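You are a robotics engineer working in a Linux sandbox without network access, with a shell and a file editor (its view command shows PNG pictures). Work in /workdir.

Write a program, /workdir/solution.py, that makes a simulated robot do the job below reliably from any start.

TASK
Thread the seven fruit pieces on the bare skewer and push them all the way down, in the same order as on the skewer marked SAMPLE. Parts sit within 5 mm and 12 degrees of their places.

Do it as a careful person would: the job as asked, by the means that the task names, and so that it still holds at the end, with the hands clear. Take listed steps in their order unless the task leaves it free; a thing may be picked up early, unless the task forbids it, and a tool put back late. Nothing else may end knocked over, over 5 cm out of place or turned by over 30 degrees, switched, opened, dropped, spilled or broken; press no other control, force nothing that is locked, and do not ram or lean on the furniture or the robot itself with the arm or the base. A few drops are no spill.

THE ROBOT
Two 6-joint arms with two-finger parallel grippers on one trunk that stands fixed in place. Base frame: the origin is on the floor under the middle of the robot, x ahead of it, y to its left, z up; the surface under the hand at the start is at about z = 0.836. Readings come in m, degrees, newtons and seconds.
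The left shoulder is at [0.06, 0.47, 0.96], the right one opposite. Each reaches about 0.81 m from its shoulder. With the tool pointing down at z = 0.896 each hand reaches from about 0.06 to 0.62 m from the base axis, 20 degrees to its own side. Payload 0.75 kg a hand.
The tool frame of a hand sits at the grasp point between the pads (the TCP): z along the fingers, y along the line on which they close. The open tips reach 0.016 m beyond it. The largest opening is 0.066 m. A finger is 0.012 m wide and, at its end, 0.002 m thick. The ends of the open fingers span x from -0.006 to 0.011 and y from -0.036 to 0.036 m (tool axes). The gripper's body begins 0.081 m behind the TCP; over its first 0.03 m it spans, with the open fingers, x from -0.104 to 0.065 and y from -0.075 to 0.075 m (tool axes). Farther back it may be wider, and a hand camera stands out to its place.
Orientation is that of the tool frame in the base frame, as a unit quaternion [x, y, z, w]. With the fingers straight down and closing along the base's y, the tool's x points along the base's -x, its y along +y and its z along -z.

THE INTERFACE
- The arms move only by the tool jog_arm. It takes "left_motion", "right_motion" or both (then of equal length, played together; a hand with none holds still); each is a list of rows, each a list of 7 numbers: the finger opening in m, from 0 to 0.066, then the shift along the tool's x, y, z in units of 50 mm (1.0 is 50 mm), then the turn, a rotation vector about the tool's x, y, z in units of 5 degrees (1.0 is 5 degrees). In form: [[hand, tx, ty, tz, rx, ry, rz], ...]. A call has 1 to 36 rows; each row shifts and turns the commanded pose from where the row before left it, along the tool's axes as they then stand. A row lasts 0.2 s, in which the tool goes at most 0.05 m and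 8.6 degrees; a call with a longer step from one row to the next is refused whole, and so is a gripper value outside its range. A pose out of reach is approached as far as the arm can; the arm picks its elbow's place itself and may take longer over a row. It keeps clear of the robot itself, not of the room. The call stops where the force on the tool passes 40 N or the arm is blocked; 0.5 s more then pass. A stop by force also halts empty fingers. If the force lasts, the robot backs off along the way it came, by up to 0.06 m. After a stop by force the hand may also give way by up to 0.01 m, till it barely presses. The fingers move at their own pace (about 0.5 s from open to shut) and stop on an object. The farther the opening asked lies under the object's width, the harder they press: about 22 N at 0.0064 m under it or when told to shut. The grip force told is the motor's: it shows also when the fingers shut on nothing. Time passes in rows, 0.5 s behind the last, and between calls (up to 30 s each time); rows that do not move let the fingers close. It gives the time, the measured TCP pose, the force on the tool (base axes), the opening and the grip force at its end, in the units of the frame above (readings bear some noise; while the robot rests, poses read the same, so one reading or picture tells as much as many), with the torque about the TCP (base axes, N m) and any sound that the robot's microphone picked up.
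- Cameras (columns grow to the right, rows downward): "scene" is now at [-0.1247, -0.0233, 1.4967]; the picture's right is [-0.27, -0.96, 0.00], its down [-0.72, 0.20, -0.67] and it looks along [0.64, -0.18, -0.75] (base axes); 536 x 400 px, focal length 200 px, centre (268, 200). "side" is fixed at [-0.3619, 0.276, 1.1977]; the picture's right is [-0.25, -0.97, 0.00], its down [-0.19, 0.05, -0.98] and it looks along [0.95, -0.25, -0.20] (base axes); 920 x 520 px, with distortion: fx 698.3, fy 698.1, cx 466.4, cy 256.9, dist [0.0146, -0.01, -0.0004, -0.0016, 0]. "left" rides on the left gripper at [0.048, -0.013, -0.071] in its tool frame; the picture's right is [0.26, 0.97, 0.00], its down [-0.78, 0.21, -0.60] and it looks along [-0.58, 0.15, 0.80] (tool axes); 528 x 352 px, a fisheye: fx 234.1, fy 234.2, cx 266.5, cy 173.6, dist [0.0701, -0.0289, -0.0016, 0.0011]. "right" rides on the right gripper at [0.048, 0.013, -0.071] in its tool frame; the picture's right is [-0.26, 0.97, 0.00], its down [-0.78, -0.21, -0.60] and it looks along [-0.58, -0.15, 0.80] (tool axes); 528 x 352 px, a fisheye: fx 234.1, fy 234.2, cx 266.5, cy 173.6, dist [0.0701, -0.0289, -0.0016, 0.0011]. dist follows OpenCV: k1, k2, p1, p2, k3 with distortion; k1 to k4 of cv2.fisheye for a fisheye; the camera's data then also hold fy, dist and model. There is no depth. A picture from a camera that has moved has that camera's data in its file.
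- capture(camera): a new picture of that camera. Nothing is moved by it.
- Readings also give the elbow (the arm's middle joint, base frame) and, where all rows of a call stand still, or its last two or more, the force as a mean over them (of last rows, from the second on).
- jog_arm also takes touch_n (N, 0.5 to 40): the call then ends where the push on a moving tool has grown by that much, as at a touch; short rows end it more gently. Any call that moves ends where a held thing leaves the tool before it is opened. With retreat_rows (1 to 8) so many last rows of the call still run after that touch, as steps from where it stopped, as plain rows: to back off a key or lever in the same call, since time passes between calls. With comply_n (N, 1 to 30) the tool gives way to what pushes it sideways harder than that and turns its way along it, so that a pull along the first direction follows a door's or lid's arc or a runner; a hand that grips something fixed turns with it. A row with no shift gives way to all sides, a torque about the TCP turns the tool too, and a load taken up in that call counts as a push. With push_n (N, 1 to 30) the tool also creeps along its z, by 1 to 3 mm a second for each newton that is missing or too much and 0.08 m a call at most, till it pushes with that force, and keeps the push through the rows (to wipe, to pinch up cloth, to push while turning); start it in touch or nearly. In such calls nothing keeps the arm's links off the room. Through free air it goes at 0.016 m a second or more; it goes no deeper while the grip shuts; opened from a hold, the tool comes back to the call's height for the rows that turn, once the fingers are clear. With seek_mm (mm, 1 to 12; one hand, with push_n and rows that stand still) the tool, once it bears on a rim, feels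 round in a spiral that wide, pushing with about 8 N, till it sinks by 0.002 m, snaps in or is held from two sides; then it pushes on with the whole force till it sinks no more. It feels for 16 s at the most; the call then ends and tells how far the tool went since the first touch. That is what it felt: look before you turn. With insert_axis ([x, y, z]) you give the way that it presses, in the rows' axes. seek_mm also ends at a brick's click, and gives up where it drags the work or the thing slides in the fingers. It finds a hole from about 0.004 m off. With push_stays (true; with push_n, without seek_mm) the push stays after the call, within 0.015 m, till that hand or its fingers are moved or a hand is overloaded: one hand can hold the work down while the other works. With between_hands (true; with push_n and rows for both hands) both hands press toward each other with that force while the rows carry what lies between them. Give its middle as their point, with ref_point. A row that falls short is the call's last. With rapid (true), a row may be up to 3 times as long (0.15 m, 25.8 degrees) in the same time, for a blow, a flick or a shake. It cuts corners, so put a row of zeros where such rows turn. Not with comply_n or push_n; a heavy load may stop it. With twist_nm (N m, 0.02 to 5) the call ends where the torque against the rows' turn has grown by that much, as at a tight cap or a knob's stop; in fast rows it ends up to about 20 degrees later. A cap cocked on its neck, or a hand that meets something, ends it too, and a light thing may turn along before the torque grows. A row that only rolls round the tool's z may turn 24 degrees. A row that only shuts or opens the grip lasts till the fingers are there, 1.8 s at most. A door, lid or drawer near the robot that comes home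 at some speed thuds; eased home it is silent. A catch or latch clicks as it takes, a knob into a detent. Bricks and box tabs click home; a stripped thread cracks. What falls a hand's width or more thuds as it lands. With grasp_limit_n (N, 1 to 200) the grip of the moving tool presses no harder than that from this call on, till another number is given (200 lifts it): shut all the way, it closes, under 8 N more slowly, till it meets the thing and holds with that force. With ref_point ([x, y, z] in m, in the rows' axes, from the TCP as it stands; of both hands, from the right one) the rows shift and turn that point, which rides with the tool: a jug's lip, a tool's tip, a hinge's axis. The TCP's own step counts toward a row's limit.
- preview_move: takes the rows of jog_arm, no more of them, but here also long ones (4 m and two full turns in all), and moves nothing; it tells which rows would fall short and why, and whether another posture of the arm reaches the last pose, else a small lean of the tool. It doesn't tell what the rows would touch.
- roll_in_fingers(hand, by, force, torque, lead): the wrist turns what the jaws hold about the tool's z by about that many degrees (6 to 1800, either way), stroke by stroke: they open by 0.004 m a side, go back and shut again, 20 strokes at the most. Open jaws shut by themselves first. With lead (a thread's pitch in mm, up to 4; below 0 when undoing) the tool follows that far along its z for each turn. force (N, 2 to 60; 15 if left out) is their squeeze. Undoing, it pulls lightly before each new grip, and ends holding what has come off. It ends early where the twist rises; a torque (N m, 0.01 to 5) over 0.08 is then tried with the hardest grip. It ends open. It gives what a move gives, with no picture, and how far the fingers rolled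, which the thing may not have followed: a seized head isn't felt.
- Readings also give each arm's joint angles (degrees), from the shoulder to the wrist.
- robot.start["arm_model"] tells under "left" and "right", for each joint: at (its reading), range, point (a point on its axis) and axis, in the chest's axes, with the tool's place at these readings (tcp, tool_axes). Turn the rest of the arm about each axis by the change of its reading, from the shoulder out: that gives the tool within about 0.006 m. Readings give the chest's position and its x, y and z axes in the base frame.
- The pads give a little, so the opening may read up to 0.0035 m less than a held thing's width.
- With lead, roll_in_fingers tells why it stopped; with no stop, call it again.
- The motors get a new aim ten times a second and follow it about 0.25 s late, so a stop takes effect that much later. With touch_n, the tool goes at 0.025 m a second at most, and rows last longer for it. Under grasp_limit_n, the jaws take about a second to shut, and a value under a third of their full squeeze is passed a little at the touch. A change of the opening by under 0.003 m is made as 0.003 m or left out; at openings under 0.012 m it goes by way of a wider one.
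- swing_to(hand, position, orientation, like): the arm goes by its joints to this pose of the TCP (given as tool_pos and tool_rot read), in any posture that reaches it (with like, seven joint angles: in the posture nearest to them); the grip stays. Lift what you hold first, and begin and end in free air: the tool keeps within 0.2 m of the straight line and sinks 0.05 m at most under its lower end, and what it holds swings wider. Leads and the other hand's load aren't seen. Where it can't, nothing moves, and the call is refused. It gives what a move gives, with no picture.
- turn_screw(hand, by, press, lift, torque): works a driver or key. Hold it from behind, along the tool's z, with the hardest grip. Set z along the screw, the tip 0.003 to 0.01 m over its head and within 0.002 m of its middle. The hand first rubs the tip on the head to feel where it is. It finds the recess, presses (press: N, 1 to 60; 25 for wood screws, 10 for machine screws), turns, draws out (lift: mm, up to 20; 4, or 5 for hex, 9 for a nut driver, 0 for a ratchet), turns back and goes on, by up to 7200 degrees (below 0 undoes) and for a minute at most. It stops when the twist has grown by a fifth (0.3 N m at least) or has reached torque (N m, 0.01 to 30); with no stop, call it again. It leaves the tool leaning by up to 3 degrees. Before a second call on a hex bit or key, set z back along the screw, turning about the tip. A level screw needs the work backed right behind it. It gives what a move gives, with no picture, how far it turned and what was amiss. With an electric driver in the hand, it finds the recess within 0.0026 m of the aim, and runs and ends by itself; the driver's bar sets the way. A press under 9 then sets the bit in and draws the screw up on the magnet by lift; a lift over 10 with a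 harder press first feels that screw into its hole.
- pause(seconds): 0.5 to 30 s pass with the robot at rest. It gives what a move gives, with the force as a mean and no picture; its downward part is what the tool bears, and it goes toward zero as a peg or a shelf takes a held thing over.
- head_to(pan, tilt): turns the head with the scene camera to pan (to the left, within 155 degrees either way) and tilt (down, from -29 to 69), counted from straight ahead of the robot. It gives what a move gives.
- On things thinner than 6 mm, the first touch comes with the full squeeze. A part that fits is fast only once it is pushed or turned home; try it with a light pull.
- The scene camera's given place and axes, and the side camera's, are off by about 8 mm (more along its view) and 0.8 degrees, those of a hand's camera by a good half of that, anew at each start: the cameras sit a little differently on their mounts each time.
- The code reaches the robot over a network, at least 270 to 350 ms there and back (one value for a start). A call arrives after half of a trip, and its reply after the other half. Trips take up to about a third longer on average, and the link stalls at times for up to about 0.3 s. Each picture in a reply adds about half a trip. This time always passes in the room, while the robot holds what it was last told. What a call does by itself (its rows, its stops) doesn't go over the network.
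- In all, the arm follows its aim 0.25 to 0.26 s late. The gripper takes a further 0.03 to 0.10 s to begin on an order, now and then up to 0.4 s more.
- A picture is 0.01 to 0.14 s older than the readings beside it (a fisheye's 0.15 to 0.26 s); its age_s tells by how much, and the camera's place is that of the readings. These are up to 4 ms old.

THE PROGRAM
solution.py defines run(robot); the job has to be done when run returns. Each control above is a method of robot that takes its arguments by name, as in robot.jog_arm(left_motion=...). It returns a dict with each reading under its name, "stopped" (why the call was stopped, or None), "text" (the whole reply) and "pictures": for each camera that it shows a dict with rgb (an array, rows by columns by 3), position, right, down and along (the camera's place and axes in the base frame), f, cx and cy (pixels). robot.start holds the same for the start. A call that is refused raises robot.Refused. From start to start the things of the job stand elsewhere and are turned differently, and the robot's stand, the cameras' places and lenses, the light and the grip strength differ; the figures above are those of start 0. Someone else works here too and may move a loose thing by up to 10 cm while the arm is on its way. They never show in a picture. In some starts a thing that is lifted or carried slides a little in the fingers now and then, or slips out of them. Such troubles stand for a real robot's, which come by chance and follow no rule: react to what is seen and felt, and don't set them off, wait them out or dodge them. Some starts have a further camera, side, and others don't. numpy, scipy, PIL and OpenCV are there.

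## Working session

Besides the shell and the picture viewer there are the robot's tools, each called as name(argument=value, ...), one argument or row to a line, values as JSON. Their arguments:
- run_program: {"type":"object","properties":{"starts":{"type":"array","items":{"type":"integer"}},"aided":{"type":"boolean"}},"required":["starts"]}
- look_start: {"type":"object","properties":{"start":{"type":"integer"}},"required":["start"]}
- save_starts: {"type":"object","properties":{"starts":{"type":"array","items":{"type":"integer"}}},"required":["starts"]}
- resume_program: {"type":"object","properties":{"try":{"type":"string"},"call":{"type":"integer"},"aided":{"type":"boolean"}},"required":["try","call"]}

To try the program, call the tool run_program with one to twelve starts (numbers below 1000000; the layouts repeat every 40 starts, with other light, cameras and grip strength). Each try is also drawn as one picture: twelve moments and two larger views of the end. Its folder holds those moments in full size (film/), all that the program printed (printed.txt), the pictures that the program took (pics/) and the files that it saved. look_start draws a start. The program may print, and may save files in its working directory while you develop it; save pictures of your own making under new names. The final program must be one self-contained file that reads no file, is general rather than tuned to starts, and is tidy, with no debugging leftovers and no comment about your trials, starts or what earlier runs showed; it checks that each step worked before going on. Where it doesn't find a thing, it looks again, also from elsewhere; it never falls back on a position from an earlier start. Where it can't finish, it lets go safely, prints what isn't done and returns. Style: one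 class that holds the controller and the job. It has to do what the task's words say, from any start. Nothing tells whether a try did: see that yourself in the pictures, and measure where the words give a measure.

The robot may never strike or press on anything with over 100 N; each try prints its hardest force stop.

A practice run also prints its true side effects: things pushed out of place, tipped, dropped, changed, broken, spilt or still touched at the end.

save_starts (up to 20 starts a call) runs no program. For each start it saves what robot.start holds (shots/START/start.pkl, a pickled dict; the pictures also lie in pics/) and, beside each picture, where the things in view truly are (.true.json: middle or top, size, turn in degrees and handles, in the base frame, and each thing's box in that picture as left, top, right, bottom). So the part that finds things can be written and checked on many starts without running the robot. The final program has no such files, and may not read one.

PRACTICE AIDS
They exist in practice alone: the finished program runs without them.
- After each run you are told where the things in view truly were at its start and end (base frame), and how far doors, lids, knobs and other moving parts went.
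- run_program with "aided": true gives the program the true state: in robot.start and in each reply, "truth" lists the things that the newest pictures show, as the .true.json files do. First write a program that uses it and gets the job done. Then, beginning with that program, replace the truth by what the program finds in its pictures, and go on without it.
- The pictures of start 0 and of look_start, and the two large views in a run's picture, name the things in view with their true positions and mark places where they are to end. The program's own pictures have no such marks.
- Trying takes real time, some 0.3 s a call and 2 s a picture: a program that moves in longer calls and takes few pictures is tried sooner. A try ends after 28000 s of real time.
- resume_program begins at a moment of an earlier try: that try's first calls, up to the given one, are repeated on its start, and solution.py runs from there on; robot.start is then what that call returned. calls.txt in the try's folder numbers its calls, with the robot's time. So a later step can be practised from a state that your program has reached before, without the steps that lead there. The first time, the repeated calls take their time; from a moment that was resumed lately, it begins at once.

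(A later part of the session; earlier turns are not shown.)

run_program(
  starts=[2000,2001,2002,2003,2004,2005,2006,2007,2008,2009,2010,2011],
)

```text
start 2000: the program ran to its end; ended at 835 s after 425 calls; force stops 0; side effects: none; picture: runs/035_start2000/film.png
truly, at the start (base frame, m): pineapple half with the bare skewer middle [0.48, -0.226, 0.955], turned 108.0 degrees; pineapple wedge middle [0.527, 0.177, 0.85], turned 52.0 degrees; watermelon cube middle [0.446, 0.051, 0.858], turned 103.0 degrees; banana slice middle [0.54, -0.009, 0.858], turned -104.0 degrees; pineapple wedge middle [0.541, 0.04, 0.858], turned 95.0 degrees; honeydew cube middle [0.41, 0.161, 0.85], turned -174.0 degrees; watermelon cube middle [0.498, 0.118, 0.858], turned 68.0 degrees; pineapple wedge middle [0.419, -0.017, 0.858], turned 20.0 degrees; small white fruit board middle [0.48, 0.025, 0.844], turned -90.0 degrees; sample fruit skewer middle [0.505, -0.38, 0.955], turned -90.0 degrees; ice lolly mould middle [0.667, 0.105, 0.888], turned -90.0 degrees; ice lolly mould middle [0.667, 0.165, 0.888], turned -90.0 degrees; measuring jug middle [0.695, -0.165, 0.913], turned -110.0 degrees; ice lolly mould middle [0.667, 0.225, 0.888], turned -90.0 degrees
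truly, at the end (base frame, m): pineapple half with the bare skewer middle [0.481, -0.225, 0.955], turned 108.0 degrees; pineapple wedge middle [0.481, -0.226, 0.915], turned -64.0 degrees; watermelon cube middle [0.481, -0.225, 1.01], turned 23.0 degrees; banana slice middle [0.481, -0.225, 0.953], turned -103.0 degrees; pineapple wedge middle [0.48, -0.224, 1.029], turned 114.0 degrees; honeydew cube middle [0.481, -0.225, 0.991], turned 116.0 degrees; watermelon cube middle [0.481, -0.225, 0.934], turned 42.0 degrees; pineapple wedge middle [0.481, -0.226, 0.972], turned -63.0 degrees; sample fruit skewer middle [0.505, -0.38, 0.955], turned -90.0 degrees
truly, parts that move: kitchen scale tare button slides from 0 (shut) to 2 (open) mm: -0 at the start, -0 to -0 on the way, -0 at the end; dial turns from 0 (shut) to 355 (open) degrees: 0 at the start, 0 to 0 on the way, 0 at the end; blender speed dial turns from 0 (shut) to 120 (open) degrees: 0 at the start, 0 to 0 on the way, 0 at the end
Setback: no pineapple where one was seen.
All seven pieces are on the skewer and pushed down.

start 2001: the program ran to its end; ended at 991 s after 493 calls; force stops 0; side effects: none; picture: runs/035_start2001/film.png
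truly, at the start (base frame, m): pineapple half with the bare skewer middle [0.44, -0.08, 0.955], turned -90.0 degrees; pineapple wedge middle [0.514, 0.176, 0.858], turned 152.0 degrees; watermelon cube middle [0.314, 0.136, 0.85], turned -113.0 degrees; banana slice middle [0.428, 0.217, 0.858], turned 84.0 degrees; pineapple wedge middle [0.34, 0.011, 0.85], turned -180.0 degrees; honeydew cube middle [0.419, 0.065, 0.858], turned -153.0 degrees; watermelon cube middle [0.485, 0.252, 0.85], turned 43.0 degrees; pineapple wedge middle [0.37, 0.208, 0.858], turned 32.0 degrees; small white fruit board middle [0.43, 0.125, 0.844], turned -90.0 degrees; sample fruit skewer middle [0.458, -0.283, 0.955], turned -86.0 degrees; ice lolly mould middle [0.617, 0.205, 0.888], turned -90.0 degrees; ice lolly mould middle [0.617, 0.265, 0.888], turned -90.0 degrees; ice lolly mould middle [0.617, 0.325, 0.888], turned -90.0 degrees; lolly stick middle [0.625, 0.122, 0.844], turned -90.0 degrees; lolly stick middle [0.627, 0.107, 0.844], turned -89.0 degrees; lolly stick middle [0.624, 0.092, 0.844], turned -91.0 degrees
truly, at the end (base frame, m): pineapple half with the bare skewer middle [0.44, -0.08, 0.955], turned -90.0 degrees; pineapple wedge middle [0.439, -0.079, 0.915], turned 144.0 degrees; watermelon cube middle [0.44, -0.08, 0.934], turned -133.0 degrees; banana slice middle [0.44, -0.08, 0.953], turned -127.0 degrees; pineapple wedge middle [0.439, -0.079, 0.972], turned 146.0 degrees; honeydew cube middle [0.44, -0.08, 0.991], turned -128.0 degrees; watermelon cube middle [0.44, -0.08, 1.01], turned 52.0 degrees; pineapple wedge middle [0.441, -0.08, 1.029], turned -34.0 degrees; sample fruit skewer middle [0.458, -0.283, 0.955], turned -86.0 degrees; small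 white fruit board middle [0.429, 0.125, 0.844], turned -90.0 degrees; ice lolly mould middle [0.617, 0.325, 0.888], turned -90.0 degrees; kitchen scale tare button middle [0.574, -0.315, 0.859], slid to -0.0 (shut 0.0, open 0.002); ice lolly mould middle [0.617, 0.265, 0.888], turned -90.0 degrees; dial middle [0.62, -0.44, 0.888], turned to 0.0 degrees (shut 0.0, open 355.0); ice lolly mould middle [0.617, 0.205, 0.888], turned -90.0 degrees
truly, parts that move: kitchen scale tare button slides from 0 (shut) to 2 (open) mm: -0 at the start, -0 to -0 on the way, -0 at the end; dial turns from 0 (shut) to 355 (open) degrees: 0 at the start, 0 to 0 on the way, 0 at the end; blender speed dial turns from 0 (shut) to 120 (open) degrees: 0 at the start, 0 to 0 on the way, 0 at the end
All seven pieces are on the skewer and pushed down.

start 2002: the program ran to its end; ended at 968 s after 485 calls; force stops 0; side effects: none; picture: runs/035_start2002/film.png
truly, at the start (base frame, m): pineapple half with the bare skewer middle [0.44, -0.13, 0.955], turned -90.0 degrees; pineapple wedge middle [0.342, 0.058, 0.858], turned -16.0 degrees; watermelon cube middle [0.503, -0.037, 0.854], turned 39.0 degrees; banana slice middle [0.405, 0.064, 0.858], turned -89.0 degrees; pineapple wedge middle [0.456, 0.221, 0.85], turned -141.0 degrees; honeydew cube middle [0.362, 0.182, 0.855], turned 28.0 degrees; watermelon cube middle [0.553, 0.182, 0.85], turned -138.0 degrees; pineapple wedge middle [0.473, 0.069, 0.858], turned 46.0 degrees; small white fruit board middle [0.43, 0.075, 0.844], turned -90.0 degrees; sample fruit skewer middle [0.435, -0.374, 0.955], turned -90.0 degrees; measuring jug middle [0.645, -0.115, 0.913], turned -110.0 degrees;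 ice lolly mould middle [0.617, 0.155, 0.888], turned -90.0 degrees; lolly stick middle [0.624, -0.002, 0.844], turned -89.0 degrees; ice lolly mould middle [0.617, 0.215, 0.888], turned -90.0 degrees; lolly stick middle [0.627, 0.013, 0.844], turned -91.0 degrees; lolly stick middle [0.624, 0.028, 0.844], turned -89.0 degrees
truly, at the end (base frame, m): pineapple half with the bare skewer middle [0.404, -0.096, 0.955], turned -90.0 degrees; pineapple wedge middle [0.405, -0.097, 0.972], turned -37.0 degrees; watermelon cube middle [0.404, -0.096, 0.934], turned 138.0 degrees; banana slice middle [0.404, -0.096, 0.953], turned -79.0 degrees; pineapple wedge middle [0.404, -0.095, 1.029], turned 130.0 degrees; honeydew cube middle [0.404, -0.096, 0.991], turned 23.0 degrees; watermelon cube middle [0.404, -0.096, 1.01], turned -119.0 degrees; pineapple wedge middle [0.404, -0.095, 0.915], turned 144.0 degrees; sample fruit skewer middle [0.435, -0.374, 0.955], turned -90.0 degrees; small white fruit board middle [0.43, 0.075, 0.844], turned -90.0 degrees; kitchen scale tare button middle [0.574, -0.365, 0.859], slid to -0.0 (shut 0.0, open 0.002); ice lolly mould middle [0.617, 0.275, 0.888], turned -90.0 degrees; ice lolly mould middle [0.617, 0.215, 0.888], turned -90.0 degrees
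truly, parts that move: kitchen scale tare button slides from 0 (shut) to 2 (open) mm: -0 at the start, -0 to -0 on the way, -0 at the end; dial turns from 0 (shut) to 355 (open) degrees: 0 at the start, 0 to 0 on the way, 0 at the end
Setback: stopped in row 1 (left hand): the held thing left the tool; the commanded pose is now the measured one.
All seven pieces are on the skewer and pushed down.

start 2003: the program ran to its end; ended at 938 s after 466 calls; force stops 0; side effects: none; picture: runs/035_start2003/film.png
truly, at the start (base frame, m): pineapple half with the bare skewer middle [0.439, -0.129, 0.955], turned -90.0 degrees; pineapple wedge middle [0.321, 0.144, 0.854], turned -4.0 degrees; watermelon cube middle [0.349, -0.016, 0.858], turned 36.0 degrees; banana slice middle [0.559, 0.111, 0.849], turned 11.0 degrees; pineapple wedge middle [0.483, 0.167, 0.858], turned -169.0 degrees; honeydew cube middle [0.341, 0.055, 0.858], turned 36.0 degrees; watermelon cube middle [0.465, 0.018, 0.858], turned 16.0 degrees; pineapple wedge middle [0.409, 0.185, 0.855], turned 110.0 degrees; small white fruit board middle [0.43, 0.075, 0.844], turned -90.0 degrees; sample fruit skewer middle [0.388, -0.329, 0.955], turned -84.0 degrees; ice lolly mould middle [0.617, 0.155, 0.888], turned -90.0 degrees; ice lolly mould middle [0.617, 0.215, 0.888], turned -90.0 degrees; lolly stick middle [0.625, 0.072, 0.844], turned -90.0 degrees; ice lolly mould middle [0.617, 0.275, 0.888], turned -90.0 degrees; measuring jug middle [0.645, -0.115, 0.913], turned -110.0 degrees; lolly stick middle [0.623, 0.042, 0.844], turned -91.0 degrees
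truly, at the end (base frame, m): pineapple half with the bare skewer middle [0.44, -0.129, 0.955], turned -91.0 degrees; pineapple wedge middle [0.441, -0.13, 0.915], turned -41.0 degrees; watermelon cube middle [0.44, -0.129, 1.01], turned -43.0 degrees; banana slice middle [0.44, -0.129, 0.953], turned -31.0 degrees; pineapple wedge middle [0.441, -0.13, 0.972], turned -37.0 degrees; honeydew cube middle [0.44, -0.129, 0.991], turned 40.0 degrees; watermelon cube middle [0.44, -0.129, 0.934], turned 39.0 degrees; pineapple wedge middle [0.439, -0.128, 1.029], turned 128.0 degrees; sample fruit skewer middle [0.388, -0.329, 0.955], turned -84.0 degrees; small white fruit board middle [0.43, 0.075, 0.844], turned -90.0 degrees; kitchen scale tare button middle [0.574, -0.365, 0.859], slid to -0.0 (shut 0.0, open 0.002); ice lolly mould middle [0.617, 0.275, 0.888], turned -90.0 degrees; ice lolly mould middle [0.617, 0.215, 0.888], turned -90.0 degrees
truly, parts that move: kitchen scale tare button slides from 0 (shut) to 2 (open) mm: -0 at the start, -0 to -0 on the way, -0 at the end; dial turns from 0 (shut) to 355 (open) degrees: 0 at the start, 0 to 0 on the way, 0 at the end; blender speed dial turns from 0 (shut) to 120 (open) degrees: 0 at the start, 0 to 0 on the way, 0 at the end
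All seven pieces are on the skewer and pushed down.

start 2004: the program ran to its end; ended at 944 s after 476 calls; force stops 0; side effects: none; picture: runs/035_start2004/film.png
truly, at the start (base frame, m): pineapple half with the bare skewer middle [0.44, -0.03, 0.955], turned -90.0 degrees; pineapple wedge middle [0.442, 0.064, 0.855], turned -21.0 degrees; watermelon cube middle [0.321, 0.091, 0.854], turned -46.0 degrees; banana slice middle [0.449, 0.241, 0.858], turned 16.0 degrees; pineapple wedge middle [0.333, 0.004, 0.85], turned -100.0 degrees; honeydew cube middle [0.495, 0.253, 0.858], turned -91.0 degrees; watermelon cube middle [0.521, 0.193, 0.858], turned -18.0 degrees; pineapple wedge middle [0.35, 0.287, 0.854], turned -17.0 degrees; sample fruit skewer middle [0.455, -0.23, 0.955], turned -90.0 degrees; small white fruit board middle [0.43, 0.175, 0.844], turned -90.0 degrees; kitchen scale tare button middle [0.574, -0.265, 0.859], slid to -0.0 (shut 0.0, open 0.002); pineapple chunk middle [0.617, 0.591, 0.862], turned 3.0 degrees; measuring jug middle [0.645, -0.015, 0.913], turned -110.0 degrees; pineapple chunk middle [0.622, 0.566, 0.861], turned -86.0 degrees; pineapple chunk middle [0.642, 0.589, 0.861], turned 92.0 degrees; pineapple chunk middle [0.612, 0.537, 0.859], turned -42.0 degrees
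truly, at the end (base frame, m): pineapple half with the bare skewer middle [0.44, -0.03, 0.955], turned -90.0 degrees; pineapple wedge middle [0.439, -0.03, 1.029], turned 149.0 degrees; watermelon cube middle [0.44, -0.03, 1.01], turned -43.0 degrees; banana slice middle [0.44, -0.03, 0.953], turned -21.0 degrees; pineapple wedge middle [0.441, -0.031, 0.915], turned -37.0 degrees; honeydew cube middle [0.44, -0.03, 0.991], turned 121.0 degrees; watermelon cube middle [0.44, -0.03, 0.934], turned -41.0 degrees; pineapple wedge middle [0.441, -0.031, 0.972], turned -37.0 degrees; small white fruit board middle [0.429, 0.177, 0.844], turned -90.0 degrees; sample fruit skewer middle [0.455, -0.23, 0.955], turned -90.0 degrees; ice lolly mould middle [0.617, 0.315, 0.888], turned -90.0 degrees; ice lolly mould middle [0.617, 0.375, 0.888], turned -90.0 degrees; ice lolly mould middle [0.617, 0.255, 0.888], turned -90.0 degrees; dial middle [0.62, -0.39, 0.888], turned to 0.0 degrees (shut 0.0, open 355.0); kitchen scale tare button middle [0.574, -0.265, 0.859], slid to -0.0 (shut 0.0, open 0.002)
truly, parts that move: kitchen scale tare button slides from 0 (shut) to 2 (open) mm: -0 at the start, -0 to -0 on the way, -0 at the end; dial turns from 0 (shut) to 355 (open) degrees: 0 at the start, 0 to 0 on the way, 0 at the end; blender speed dial turns from 0 (shut) to 120 (open) degrees: 0 at the start, 0 to 0 on the way, 0 at the end
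Setback: no clear way for the right arm.
Setback: no honeydew where one was seen.
All seven pieces are on the skewer and pushed down.

start 2005: the program ran to its end; ended at 934 s after 458 calls; force stops 0; side effects: none; picture: runs/035_start2005/film.png
truly, at the start (base frame, m): pineapple half with the bare skewer middle [0.44, -0.13, 0.955], turned -90.0 degrees; pineapple wedge middle [0.325, -0.025, 0.852], turned 137.0 degrees; watermelon cube middle [0.402, 0.211, 0.85], turned 95.0 degrees; banana slice middle [0.439, -0.007, 0.858], turned 122.0 degrees; pineapple wedge middle [0.346, -0.123, 0.85], turned 80.0 degrees; honeydew cube middle [0.377, 0.047, 0.858], turned 149.0 degrees; watermelon cube middle [0.46, 0.168, 0.858], turned -6.0 degrees; pineapple wedge middle [0.317, 0.184, 0.85], turned -141.0 degrees; small white fruit board middle [0.43, 0.075, 0.844], turned -90.0 degrees; sample fruit skewer middle [0.418, -0.334, 0.955], turned -93.0 degrees; measuring jug middle [0.645, -0.115, 0.913], turned -110.0 degrees; ice lolly mould middle [0.617, 0.155, 0.888], turned -90.0 degrees; ice lolly mould middle [0.617, 0.215, 0.888], turned -90.0 degrees; lolly stick middle [0.624, -0.002, 0.844], turned -89.0 degrees; lolly stick middle [0.627, 0.013, 0.844], turned -91.0 degrees; lolly stick middle [0.624, 0.027, 0.844], turned -89.0 degrees
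truly, at the end (base frame, m): pineapple half with the bare skewer middle [0.44, -0.13, 0.955], turned -90.0 degrees; pineapple wedge middle [0.441, -0.131, 1.029], turned -49.0 degrees; watermelon cube middle [0.44, -0.13, 1.01], turned -156.0 degrees; banana slice middle [0.44, -0.13, 0.953], turned 172.0 degrees; pineapple wedge middle [0.439, -0.129, 0.972], turned 143.0 degrees; honeydew cube middle [0.44, -0.13, 0.991], turned 143.0 degrees; watermelon cube middle [0.44, -0.13, 0.934], turned -42.0 degrees; pineapple wedge middle [0.439, -0.129, 0.915], turned 140.0 degrees; sample fruit skewer middle [0.418, -0.334, 0.955], turned -93.0 degrees; small white fruit board middle [0.43, 0.075, 0.844], turned -90.0 degrees; kitchen scale tare button middle [0.574, -0.365, 0.859], slid to -0.0 (shut 0.0, open 0.002); ice lolly mould middle [0.617, 0.275, 0.888], turned -90.0 degrees
truly, parts that move: kitchen scale tare button slides from 0 (shut) to 2 (open) mm: -0 at the start, -0 to -0 on the way, -0 at the end; dial turns from 0 (shut) to 355 (open) degrees: 0 at the start, 0 to 0 on the way, 0 at the end
Setback: no watermelon where one was seen.
All seven pieces are on the skewer and pushed down.

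start 2006: the program ran to its end; ended at 817 s after 410 calls; force stops 0; side effects: none; picture: runs/035_start2006/film.png
truly, at the start (base frame, m): pineapple half with the bare skewer middle [0.44, -0.18, 0.955], turned -90.0 degrees; pineapple wedge middle [0.345, -0.043, 0.858], turned 94.0 degrees; watermelon cube middle [0.469, 0.039, 0.858], turned -37.0 degrees; banana slice middle [0.498, -0.032, 0.858], turned -39.0 degrees; pineapple wedge middle [0.563, 0.059, 0.848], turned -90.0 degrees; honeydew cube middle [0.336, 0.095, 0.857], turned 151.0 degrees; watermelon cube middle [0.364, 0.171, 0.85], turned -97.0 degrees; pineapple wedge middle [0.343, -0.146, 0.85], turned 86.0 degrees; small white fruit board middle [0.43, 0.025, 0.844], turned -90.0 degrees; sample fruit skewer middle [0.451, -0.378, 0.955], turned -91.0 degrees; ice lolly mould middle [0.617, 0.105, 0.888], turned -90.0 degrees; ice lolly mould middle [0.617, 0.165, 0.888], turned -90.0 degrees; ice lolly mould middle [0.617, 0.225, 0.888], turned -90.0 degrees; measuring jug middle [0.645, -0.165, 0.913], turned -110.0 degrees; lolly stick middle [0.625, 0.022, 0.844], turned -90.0 degrees; lolly mould stand middle [0.64, 0.165, 0.863], turned -90.0 degrees
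truly, at the end (base frame, m): pineapple half with the bare skewer middle [0.44, -0.18, 0.955], turned -90.0 degrees; pineapple wedge middle [0.441, -0.18, 0.972], turned -38.0 degrees; watermelon cube middle [0.44, -0.18, 0.934], turned -52.0 degrees; banana slice middle [0.44, -0.18, 0.953], turned -29.0 degrees; pineapple wedge middle [0.441, -0.181, 0.915], turned -50.0 degrees; honeydew cube middle [0.44, -0.18, 0.991], turned 143.0 degrees; watermelon cube middle [0.44, -0.18, 1.01], turned -143.0 degrees; pineapple wedge middle [0.439, -0.179, 1.029], turned 131.0 degrees; sample fruit skewer middle [0.451, -0.378, 0.955], turned -91.0 degrees; kitchen scale tare button middle [0.574, -0.415, 0.859], slid to -0.0 (shut 0.0, open 0.002); small white fruit board middle [0.43, 0.025, 0.844], turned -90.0 degrees; ice lolly mould middle [0.617, 0.225, 0.888], turned -90.0 degrees; pineapple chunk middle [0.612, 0.387, 0.859], turned -42.0 degrees
truly, parts that move: kitchen scale tare button slides from 0 (shut) to 2 (open) mm: -0 at the start, -0 to -0 on the way, -0 at the end; dial turns from 0 (shut) to 355 (open) degrees: 0 at the start, 0 to 0 on the way, 0 at the end; blender speed dial turns from 0 (shut) to 120 (open) degrees: 0 at the start, 0 to 0 on the way, 0 at the end
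All seven pieces are on the skewer and pushed down.

start 2007: the program ran to its end; ended at 931 s after 460 calls; force stops 0; side effects: none; picture: runs/035_start2007/film.png
truly, at the start (base frame, m): pineapple half with the bare skewer middle [0.44, -0.03, 0.955], turned -90.0 degrees; pineapple wedge middle [0.405, 0.063, 0.854], turned -86.0 degrees; watermelon cube middle [0.426, 0.173, 0.858], turned 123.0 degrees; banana slice middle [0.322, 0.218, 0.852], turned -85.0 degrees; pineapple wedge middle [0.34, 0.059, 0.85], turned -47.0 degrees; honeydew cube middle [0.498, 0.328, 0.85], turned -118.0 degrees; watermelon cube middle [0.459, 0.099, 0.858], turned 35.0 degrees; pineapple wedge middle [0.342, 0.319, 0.85], turned -51.0 degrees; small white fruit board middle [0.43, 0.175, 0.844], turned -90.0 degrees; sample fruit skewer middle [0.439, -0.221, 0.955], turned -90.0 degrees; ice lolly mould middle [0.617, 0.255, 0.888], turned -90.0 degrees; ice lolly mould middle [0.617, 0.315, 0.888], turned -90.0 degrees; ice lolly mould middle [0.617, 0.375, 0.888], turned -90.0 degrees; lolly stick middle [0.625, 0.172, 0.844], turned -90.0 degrees; ice lolly mould middle [0.663, 0.255, 0.888], turned -90.0 degrees; lolly mould stand middle [0.64, 0.315, 0.863], turned -90.0 degrees
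truly, at the end (base frame, m): pineapple half with the bare skewer middle [0.44, -0.03, 0.955], turned -90.0 degrees; pineapple wedge middle [0.441, -0.031, 1.03], turned -38.0 degrees; watermelon cube middle [0.44, -0.03, 0.934], turned 143.0 degrees; banana slice middle [0.44, -0.03, 0.953], turned -68.0 degrees; pineapple wedge middle [0.441, -0.03, 0.915], turned -37.0 degrees; honeydew cube middle [0.44, -0.03, 0.991], turned 136.0 degrees; watermelon cube middle [0.44, -0.03, 1.01], turned 61.0 degrees; pineapple wedge middle [0.44, -0.029, 0.972], turned 144.0 degrees; sample fruit skewer middle [0.439, -0.221, 0.955], turned -90.0 degrees; small white fruit board middle [0.432, 0.174, 0.844], turned -90.0 degrees; ice lolly mould middle [0.617, 0.315, 0.888], turned -90.0 degrees; ice lolly mould middle [0.617, 0.375, 0.888], turned -90.0 degrees; ice lolly mould middle [0.617, 0.255, 0.888], turned -90.0 degrees; dial middle [0.62, -0.39, 0.888], turned to 0.0 degrees (shut 0.0, open 355.0); kitchen scale tare button middle [0.574, -0.265, 0.859], slid to -0.0 (shut 0.0, open 0.002)
truly, parts that move: kitchen scale tare button slides from 0 (shut) to 2 (open) mm: -0 at the start, -0 to -0 on the way, -0 at the end; dial turns from 0 (shut) to 355 (open) degrees: 0 at the start, 0 to 0 on the way, 0 at the end
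Setback: no honeydew where one was seen.
All seven pieces are on the skewer and pushed down.

start 2008: the program ran to its end; ended at 794 s after 415 calls; force stops 0; side effects: none; picture: runs/035_start2008/film.png
truly, at the start (base frame, m): pineapple half with the bare skewer middle [0.474, -0.182, 0.955], turned -91.0 degrees; pineapple wedge middle [0.487, 0.004, 0.858], turned 125.0 degrees; watermelon cube middle [0.41, 0.048, 0.858], turned 16.0 degrees; banana slice middle [0.486, 0.14, 0.853], turned -119.0 degrees; pineapple wedge middle [0.406, -0.004, 0.858], turned 97.0 degrees; honeydew cube middle [0.351, -0.049, 0.858], turned -132.0 degrees; watermelon cube middle [0.329, 0.091, 0.856], turned -58.0 degrees; pineapple wedge middle [0.52, 0.07, 0.858], turned 88.0 degrees; small white fruit board middle [0.43, 0.025, 0.844], turned -90.0 degrees; sample fruit skewer middle [0.421, -0.373, 0.955], turned -92.0 degrees; ice lolly mould middle [0.617, 0.105, 0.888], turned -90.0 degrees; ice lolly mould middle [0.617, 0.165, 0.888], turned -90.0 degrees; ice lolly mould middle [0.617, 0.225, 0.888], turned -90.0 degrees; lolly stick middle [0.625, 0.022, 0.844], turned -90.0 degrees; measuring jug middle [0.645, -0.165, 0.913], turned -110.0 degrees; lolly stick middle [0.627, 0.007, 0.844], turned -89.0 degrees
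truly, at the end (base frame, m): pineapple half with the bare skewer middle [0.474, -0.181, 0.955], turned -91.0 degrees; pineapple wedge middle [0.474, -0.18, 0.915], turned 122.0 degrees; watermelon cube middle [0.474, -0.181, 0.934], turned -62.0 degrees; banana slice middle [0.474, -0.181, 0.953], turned -153.0 degrees; pineapple wedge middle [0.473, -0.18, 0.972], turned 139.0 degrees; honeydew cube middle [0.474, -0.181, 0.991], turned -140.0 degrees; watermelon cube middle [0.474, -0.181, 1.01], turned -68.0 degrees; pineapple wedge middle [0.474, -0.18, 1.029], turned 106.0 degrees; sample fruit skewer middle [0.421, -0.373, 0.955], turned -92.0 degrees; kitchen scale tare button middle [0.574, -0.415, 0.859], slid to -0.0 (shut 0.0, open 0.002); pineapple chunk middle [0.612, 0.387, 0.859], turned -42.0 degrees; ice lolly mould middle [0.617, 0.225, 0.888], turned -90.0 degrees; small white fruit board middle [0.43, 0.025, 0.844], turned -90.0 degrees
truly, parts that move: kitchen scale tare button slides from 0 (shut) to 2 (open) mm: -0 at the start, -0 to -0 on the way, -0 at the end; dial turns from 0 (shut) to 355 (open) degrees: 0 at the start, 0 to 0 on the way, 0 at the end
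Setback: the hole could not be brought over the tip.
All seven pieces are on the skewer and pushed down.

start 2009: the program ran to its end; ended at 890 s after 462 calls; force stops 0; side effects: none; picture: runs/035_start2009/film.png
truly, at the start (base frame, m): pineapple half with the bare skewer middle [0.44, -0.13, 0.955], turned -90.0 degrees; pineapple wedge middle [0.509, 0.181, 0.856], turned 163.0 degrees; watermelon cube middle [0.393, 0.153, 0.858], turned -171.0 degrees; banana slice middle [0.45, 0.209, 0.85], turned 117.0 degrees; pineapple wedge middle [0.368, -0.036, 0.855], turned -66.0 degrees; honeydew cube middle [0.459, 0.019, 0.858], turned -136.0 degrees; watermelon cube middle [0.509, -0.037, 0.854], turned 41.0 degrees; pineapple wedge middle [0.42, 0.093, 0.858], turned -150.0 degrees; sample fruit skewer middle [0.433, -0.328, 0.955], turned -96.0 degrees; small white fruit board middle [0.43, 0.075, 0.844], turned -90.0 degrees; measuring jug middle [0.645, -0.115, 0.913], turned -110.0 degrees; kitchen scale tare button middle [0.574, -0.365, 0.859], slid to -0.0 (shut 0.0, open 0.002); ice lolly mould middle [0.617, 0.155, 0.888], turned -90.0 degrees; ice lolly mould middle [0.617, 0.215, 0.888], turned -90.0 degrees; lolly stick middle [0.624, -0.002, 0.844], turned -89.0 degrees; lolly stick middle [0.625, 0.072, 0.844], turned -90.0 degrees
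truly, at the end (base frame, m): pineapple half with the bare skewer middle [0.44, -0.13, 0.955], turned -90.0 degrees; pineapple wedge middle [0.439, -0.129, 0.972], turned 145.0 degrees; watermelon cube middle [0.44, -0.13, 1.01], turned 140.0 degrees; banana slice middle [0.44, -0.129, 0.953], turned 98.0 degrees; pineapple wedge middle [0.441, -0.13, 1.029], turned -50.0 degrees; honeydew cube middle [0.44, -0.129, 0.991], turned -134.0 degrees; watermelon cube middle [0.44, -0.13, 0.934], turned 38.0 degrees; pineapple wedge middle [0.44, -0.129, 0.915], turned 126.0 degrees; sample fruit skewer middle [0.433, -0.328, 0.955], turned -96.0 degrees; small white fruit board middle [0.43, 0.075, 0.844], turned -90.0 degrees; kitchen scale tare button middle [0.574, -0.365, 0.859], slid to -0.0 (shut 0.0, open 0.002); ice lolly mould middle [0.617, 0.275, 0.888], turned -90.0 degrees; dial middle [0.62, -0.49, 0.888], turned to 0.0 degrees (shut 0.0, open 355.0); ice lolly mould middle [0.617, 0.215, 0.888], turned -90.0 degrees; pineapple chunk middle [0.612, 0.437, 0.859], turned -42.0 degrees
truly, parts that move: kitchen scale tare button slides from 0 (shut) to 2 (open) mm: -0 at the start, -0 to -0 on the way, -0 at the end; dial turns from 0 (shut) to 355 (open) degrees: 0 at the start, 0 to 0 on the way, 0 at the end
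All seven pieces are on the skewer and pushed down.

start 2010: the program ran to its end; ended at 1098 s after 548 calls; force stops 0; side effects: none; picture: runs/035_start2010/film.png
truly, at the start (base frame, m): pineapple half with the bare skewer middle [0.44, -0.23, 0.955], turned -90.0 degrees; pineapple wedge middle [0.429, -0.064, 0.858], turned 27.0 degrees; watermelon cube middle [0.385, 0.099, 0.85], turned 24.0 degrees; banana slice middle [0.495, -0.1, 0.858], turned -117.0 degrees; pineapple wedge middle [0.333, -0.156, 0.85], turned 112.0 degrees; honeydew cube middle [0.521, -0.049, 0.858], turned -32.0 degrees; watermelon cube middle [0.554, 0.108, 0.85], turned 104.0 degrees; pineapple wedge middle [0.319, 0.017, 0.853], turned 145.0 degrees; small white fruit board middle [0.43, -0.025, 0.844], turned -90.0 degrees; sample fruit skewer middle [0.424, -0.383, 0.955], turned -92.0 degrees; ice lolly mould middle [0.617, 0.055, 0.888], turned -90.0 degrees; ice lolly mould middle [0.617, 0.115, 0.888], turned -90.0 degrees; ice lolly mould middle [0.617, 0.175, 0.888], turned -90.0 degrees; measuring jug middle [0.645, -0.215, 0.913], turned -110.0 degrees; lolly mould stand middle [0.64, 0.115, 0.863], turned -90.0 degrees; lolly stick middle [0.625, -0.028, 0.844], turned -90.0 degrees
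truly, at the end (base frame, m): pineapple half with the bare skewer middle [0.44, -0.229, 0.955], turned -90.0 degrees; pineapple wedge middle [0.44, -0.228, 1.029], turned 127.0 degrees; watermelon cube middle [0.44, -0.229, 1.01], turned -67.0 degrees; banana slice middle [0.44, -0.229, 0.953], turned -93.0 degrees; pineapple wedge middle [0.44, -0.228, 0.972], turned 103.0 degrees; honeydew cube middle [0.44, -0.229, 0.991], turned -39.0 degrees; watermelon cube middle [0.44, -0.229, 0.934], turned 43.0 degrees; pineapple wedge middle [0.44, -0.228, 0.915], turned 116.0 degrees; sample fruit skewer middle [0.424, -0.383, 0.955], turned -92.0 degrees; kitchen scale tare button middle [0.574, -0.465, 0.859], slid to -0.0 (shut 0.0, open 0.002); pineapple chunk middle [0.612, 0.337, 0.859], turned -42.0 degrees
truly, parts that move: kitchen scale tare button slides from 0 (shut) to 2 (open) mm: -0 at the start, -0 to -0 on the way, -0 at the end; dial turns from 0 (shut) to 355 (open) degrees: 0 at the start, 0 to 0 on the way, 0 at the end; blender speed dial turns from 0 (shut) to 120 (open) degrees: 0 at the start, 0 to 0 on the way, 0 at the end
Setback: stopped in row 10 (right hand): the held thing left the tool; the commanded pose is now the measured one.
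Setback: the skewer was moved.
Setback: the pineapple is not on the skewer.
All seven pieces are on the skewer and pushed down.

start 2011: the program ran to its end; ended at 943 s after 463 calls; force stops 0; side effects: none; picture: runs/035_start2011/film.png
truly, at the start (base frame, m): pineapple half with the bare skewer middle [0.44, -0.13, 0.955], turned -90.0 degrees; pineapple wedge middle [0.449, 0.067, 0.858], turned -67.0 degrees; watermelon cube middle [0.306, -0.011, 0.85], turned 65.0 degrees; banana slice middle [0.456, 0.182, 0.855], turned 61.0 degrees; pineapple wedge middle [0.387, 0.104, 0.858], turned -106.0 degrees; honeydew cube middle [0.507, 0.186, 0.854], turned -78.0 degrees; watermelon cube middle [0.323, 0.154, 0.854], turned -1.0 degrees; pineapple wedge middle [0.511, 0.051, 0.858], turned -64.0 degrees; small white fruit board middle [0.43, 0.075, 0.844], turned -90.0 degrees; sample fruit skewer middle [0.384, -0.372, 0.955], turned -91.0 degrees; ice lolly mould middle [0.617, 0.155, 0.888], turned -90.0 degrees; ice lolly mould middle [0.617, 0.215, 0.888], turned -90.0 degrees; measuring jug middle [0.645, -0.115, 0.913], turned -110.0 degrees; lolly stick middle [0.625, 0.072, 0.844], turned -90.0 degrees; ice lolly mould middle [0.617, 0.275, 0.888], turned -90.0 degrees; lolly stick middle [0.623, 0.042, 0.844], turned -91.0 degrees
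truly, at the end (base frame, m): pineapple half with the bare skewer middle [0.378, -0.105, 0.955], turned -92.0 degrees; pineapple wedge middle [0.379, -0.106, 0.972], turned -39.0 degrees; watermelon cube middle [0.378, -0.105, 1.01], turned 141.0 degrees; banana slice middle [0.379, -0.105, 0.953], turned 27.0 degrees; pineapple wedge middle [0.379, -0.106, 1.029], turned -37.0 degrees; honeydew cube middle [0.378, -0.105, 0.991], turned -39.0 degrees; watermelon cube middle [0.378, -0.105, 0.934], turned 57.0 degrees; pineapple wedge middle [0.379, -0.106, 0.915], turned -42.0 degrees; sample fruit skewer middle [0.384, -0.372, 0.955], turned -91.0 degrees; small white fruit board middle [0.43, 0.075, 0.844], turned -90.0 degrees; kitchen scale tare button middle [0.574, -0.365, 0.859], slid to -0.0 (shut 0.0, open 0.002); ice lolly mould middle [0.617, 0.275, 0.888], turned -90.0 degrees; ice lolly mould middle [0.617, 0.215, 0.888], turned -90.0 degrees
truly, parts that move: kitchen scale tare button slides from 0 (shut) to 2 (open) mm: -0 at the start, -0 to -0 on the way, -0 at the end; dial turns from 0 (shut) to 355 (open) degrees: 0 at the start, 0 to 0 on the way, 0 at the end
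Setback: stopped in row 6 (left hand): the held thing left the tool; the commanded pose is now the measured one.
All seven pieces are on the skewer and pushed down.
```

View /workdir/runs/035_start2010/film.png

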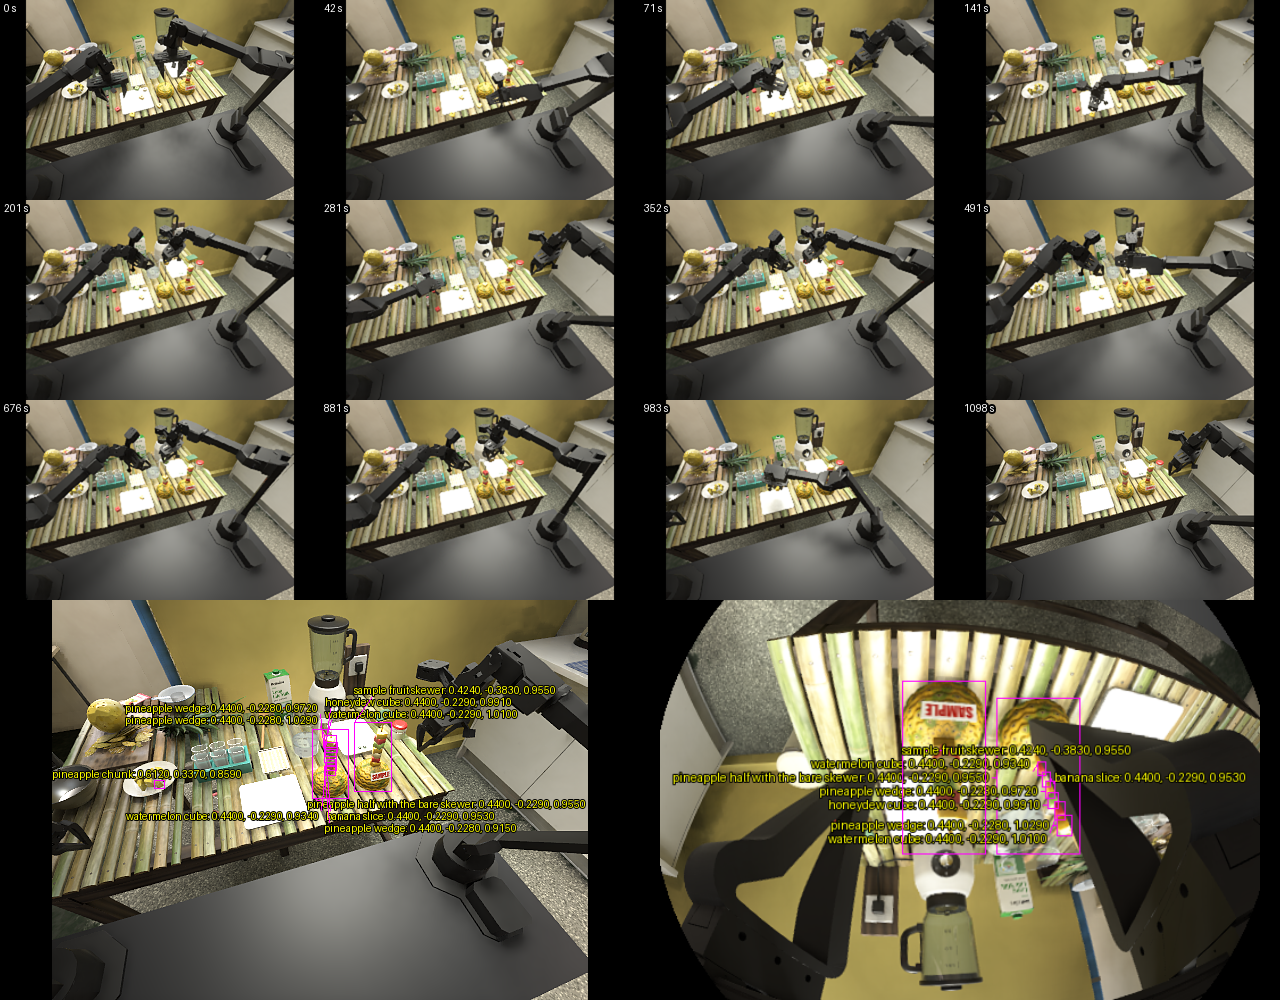

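```bash
cd /workdir/dev; cat U.py | head -40; grep -n -i "stop\|left the" /workdir/runs/035_start2010/calls.txt | cut -c1-200 | head; sed -n 1,3p /workdir/runs/035_start2010/calls.txt | cut -c1-200
```

```text
"""views from the pictures of runs that have no log"""
from H import *
import json
def files(run,cam=None):
    F=sorted((f for f in glob.glob(rundirs(run)[0]+'/pics/*.png') if '/000_' not in f),key=lambda f:int(f.split('/')[-1].split('_')[0]))
    return [f for f in F if cam is None or f.endswith(cam+'.png')]
def num(f): return int(f.split('/')[-1].split('_')[0])
def ujob():
    return job('23s8')
def uview(J,f,opening=0.066):
    m=json.load(open(f[:-4]+'.json')); hand=f[:-4].split('_')[-1]
    axes=np.array([m['right'],m['down'],m['along']]).T
    u,_,vt=np.linalg.svd(axes); axes=u@vt
    tool=axes@Rot.from_euler('ZXZ',G['EYE_ANGLES'][hand],degrees=True).as_matrix().T
    tcp=np.array(m['position'])-tool@G['EYE'][hand]
    v=R_(hand=hand,reading=J.solve(hand,tcp,tool),opening=opening,rgb=cv2.imread(f)[...,::-1].astype(np.float32),focal=np.array([m['f'],m['fy']]),middle=np.array([m['cx'],m['cy']]),dist=m['dist'],file=f)
    return J.develop(v)
1 1.7 s jog_arm
2 2.8 s swing_to
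3 4.4 s jog_arm
```

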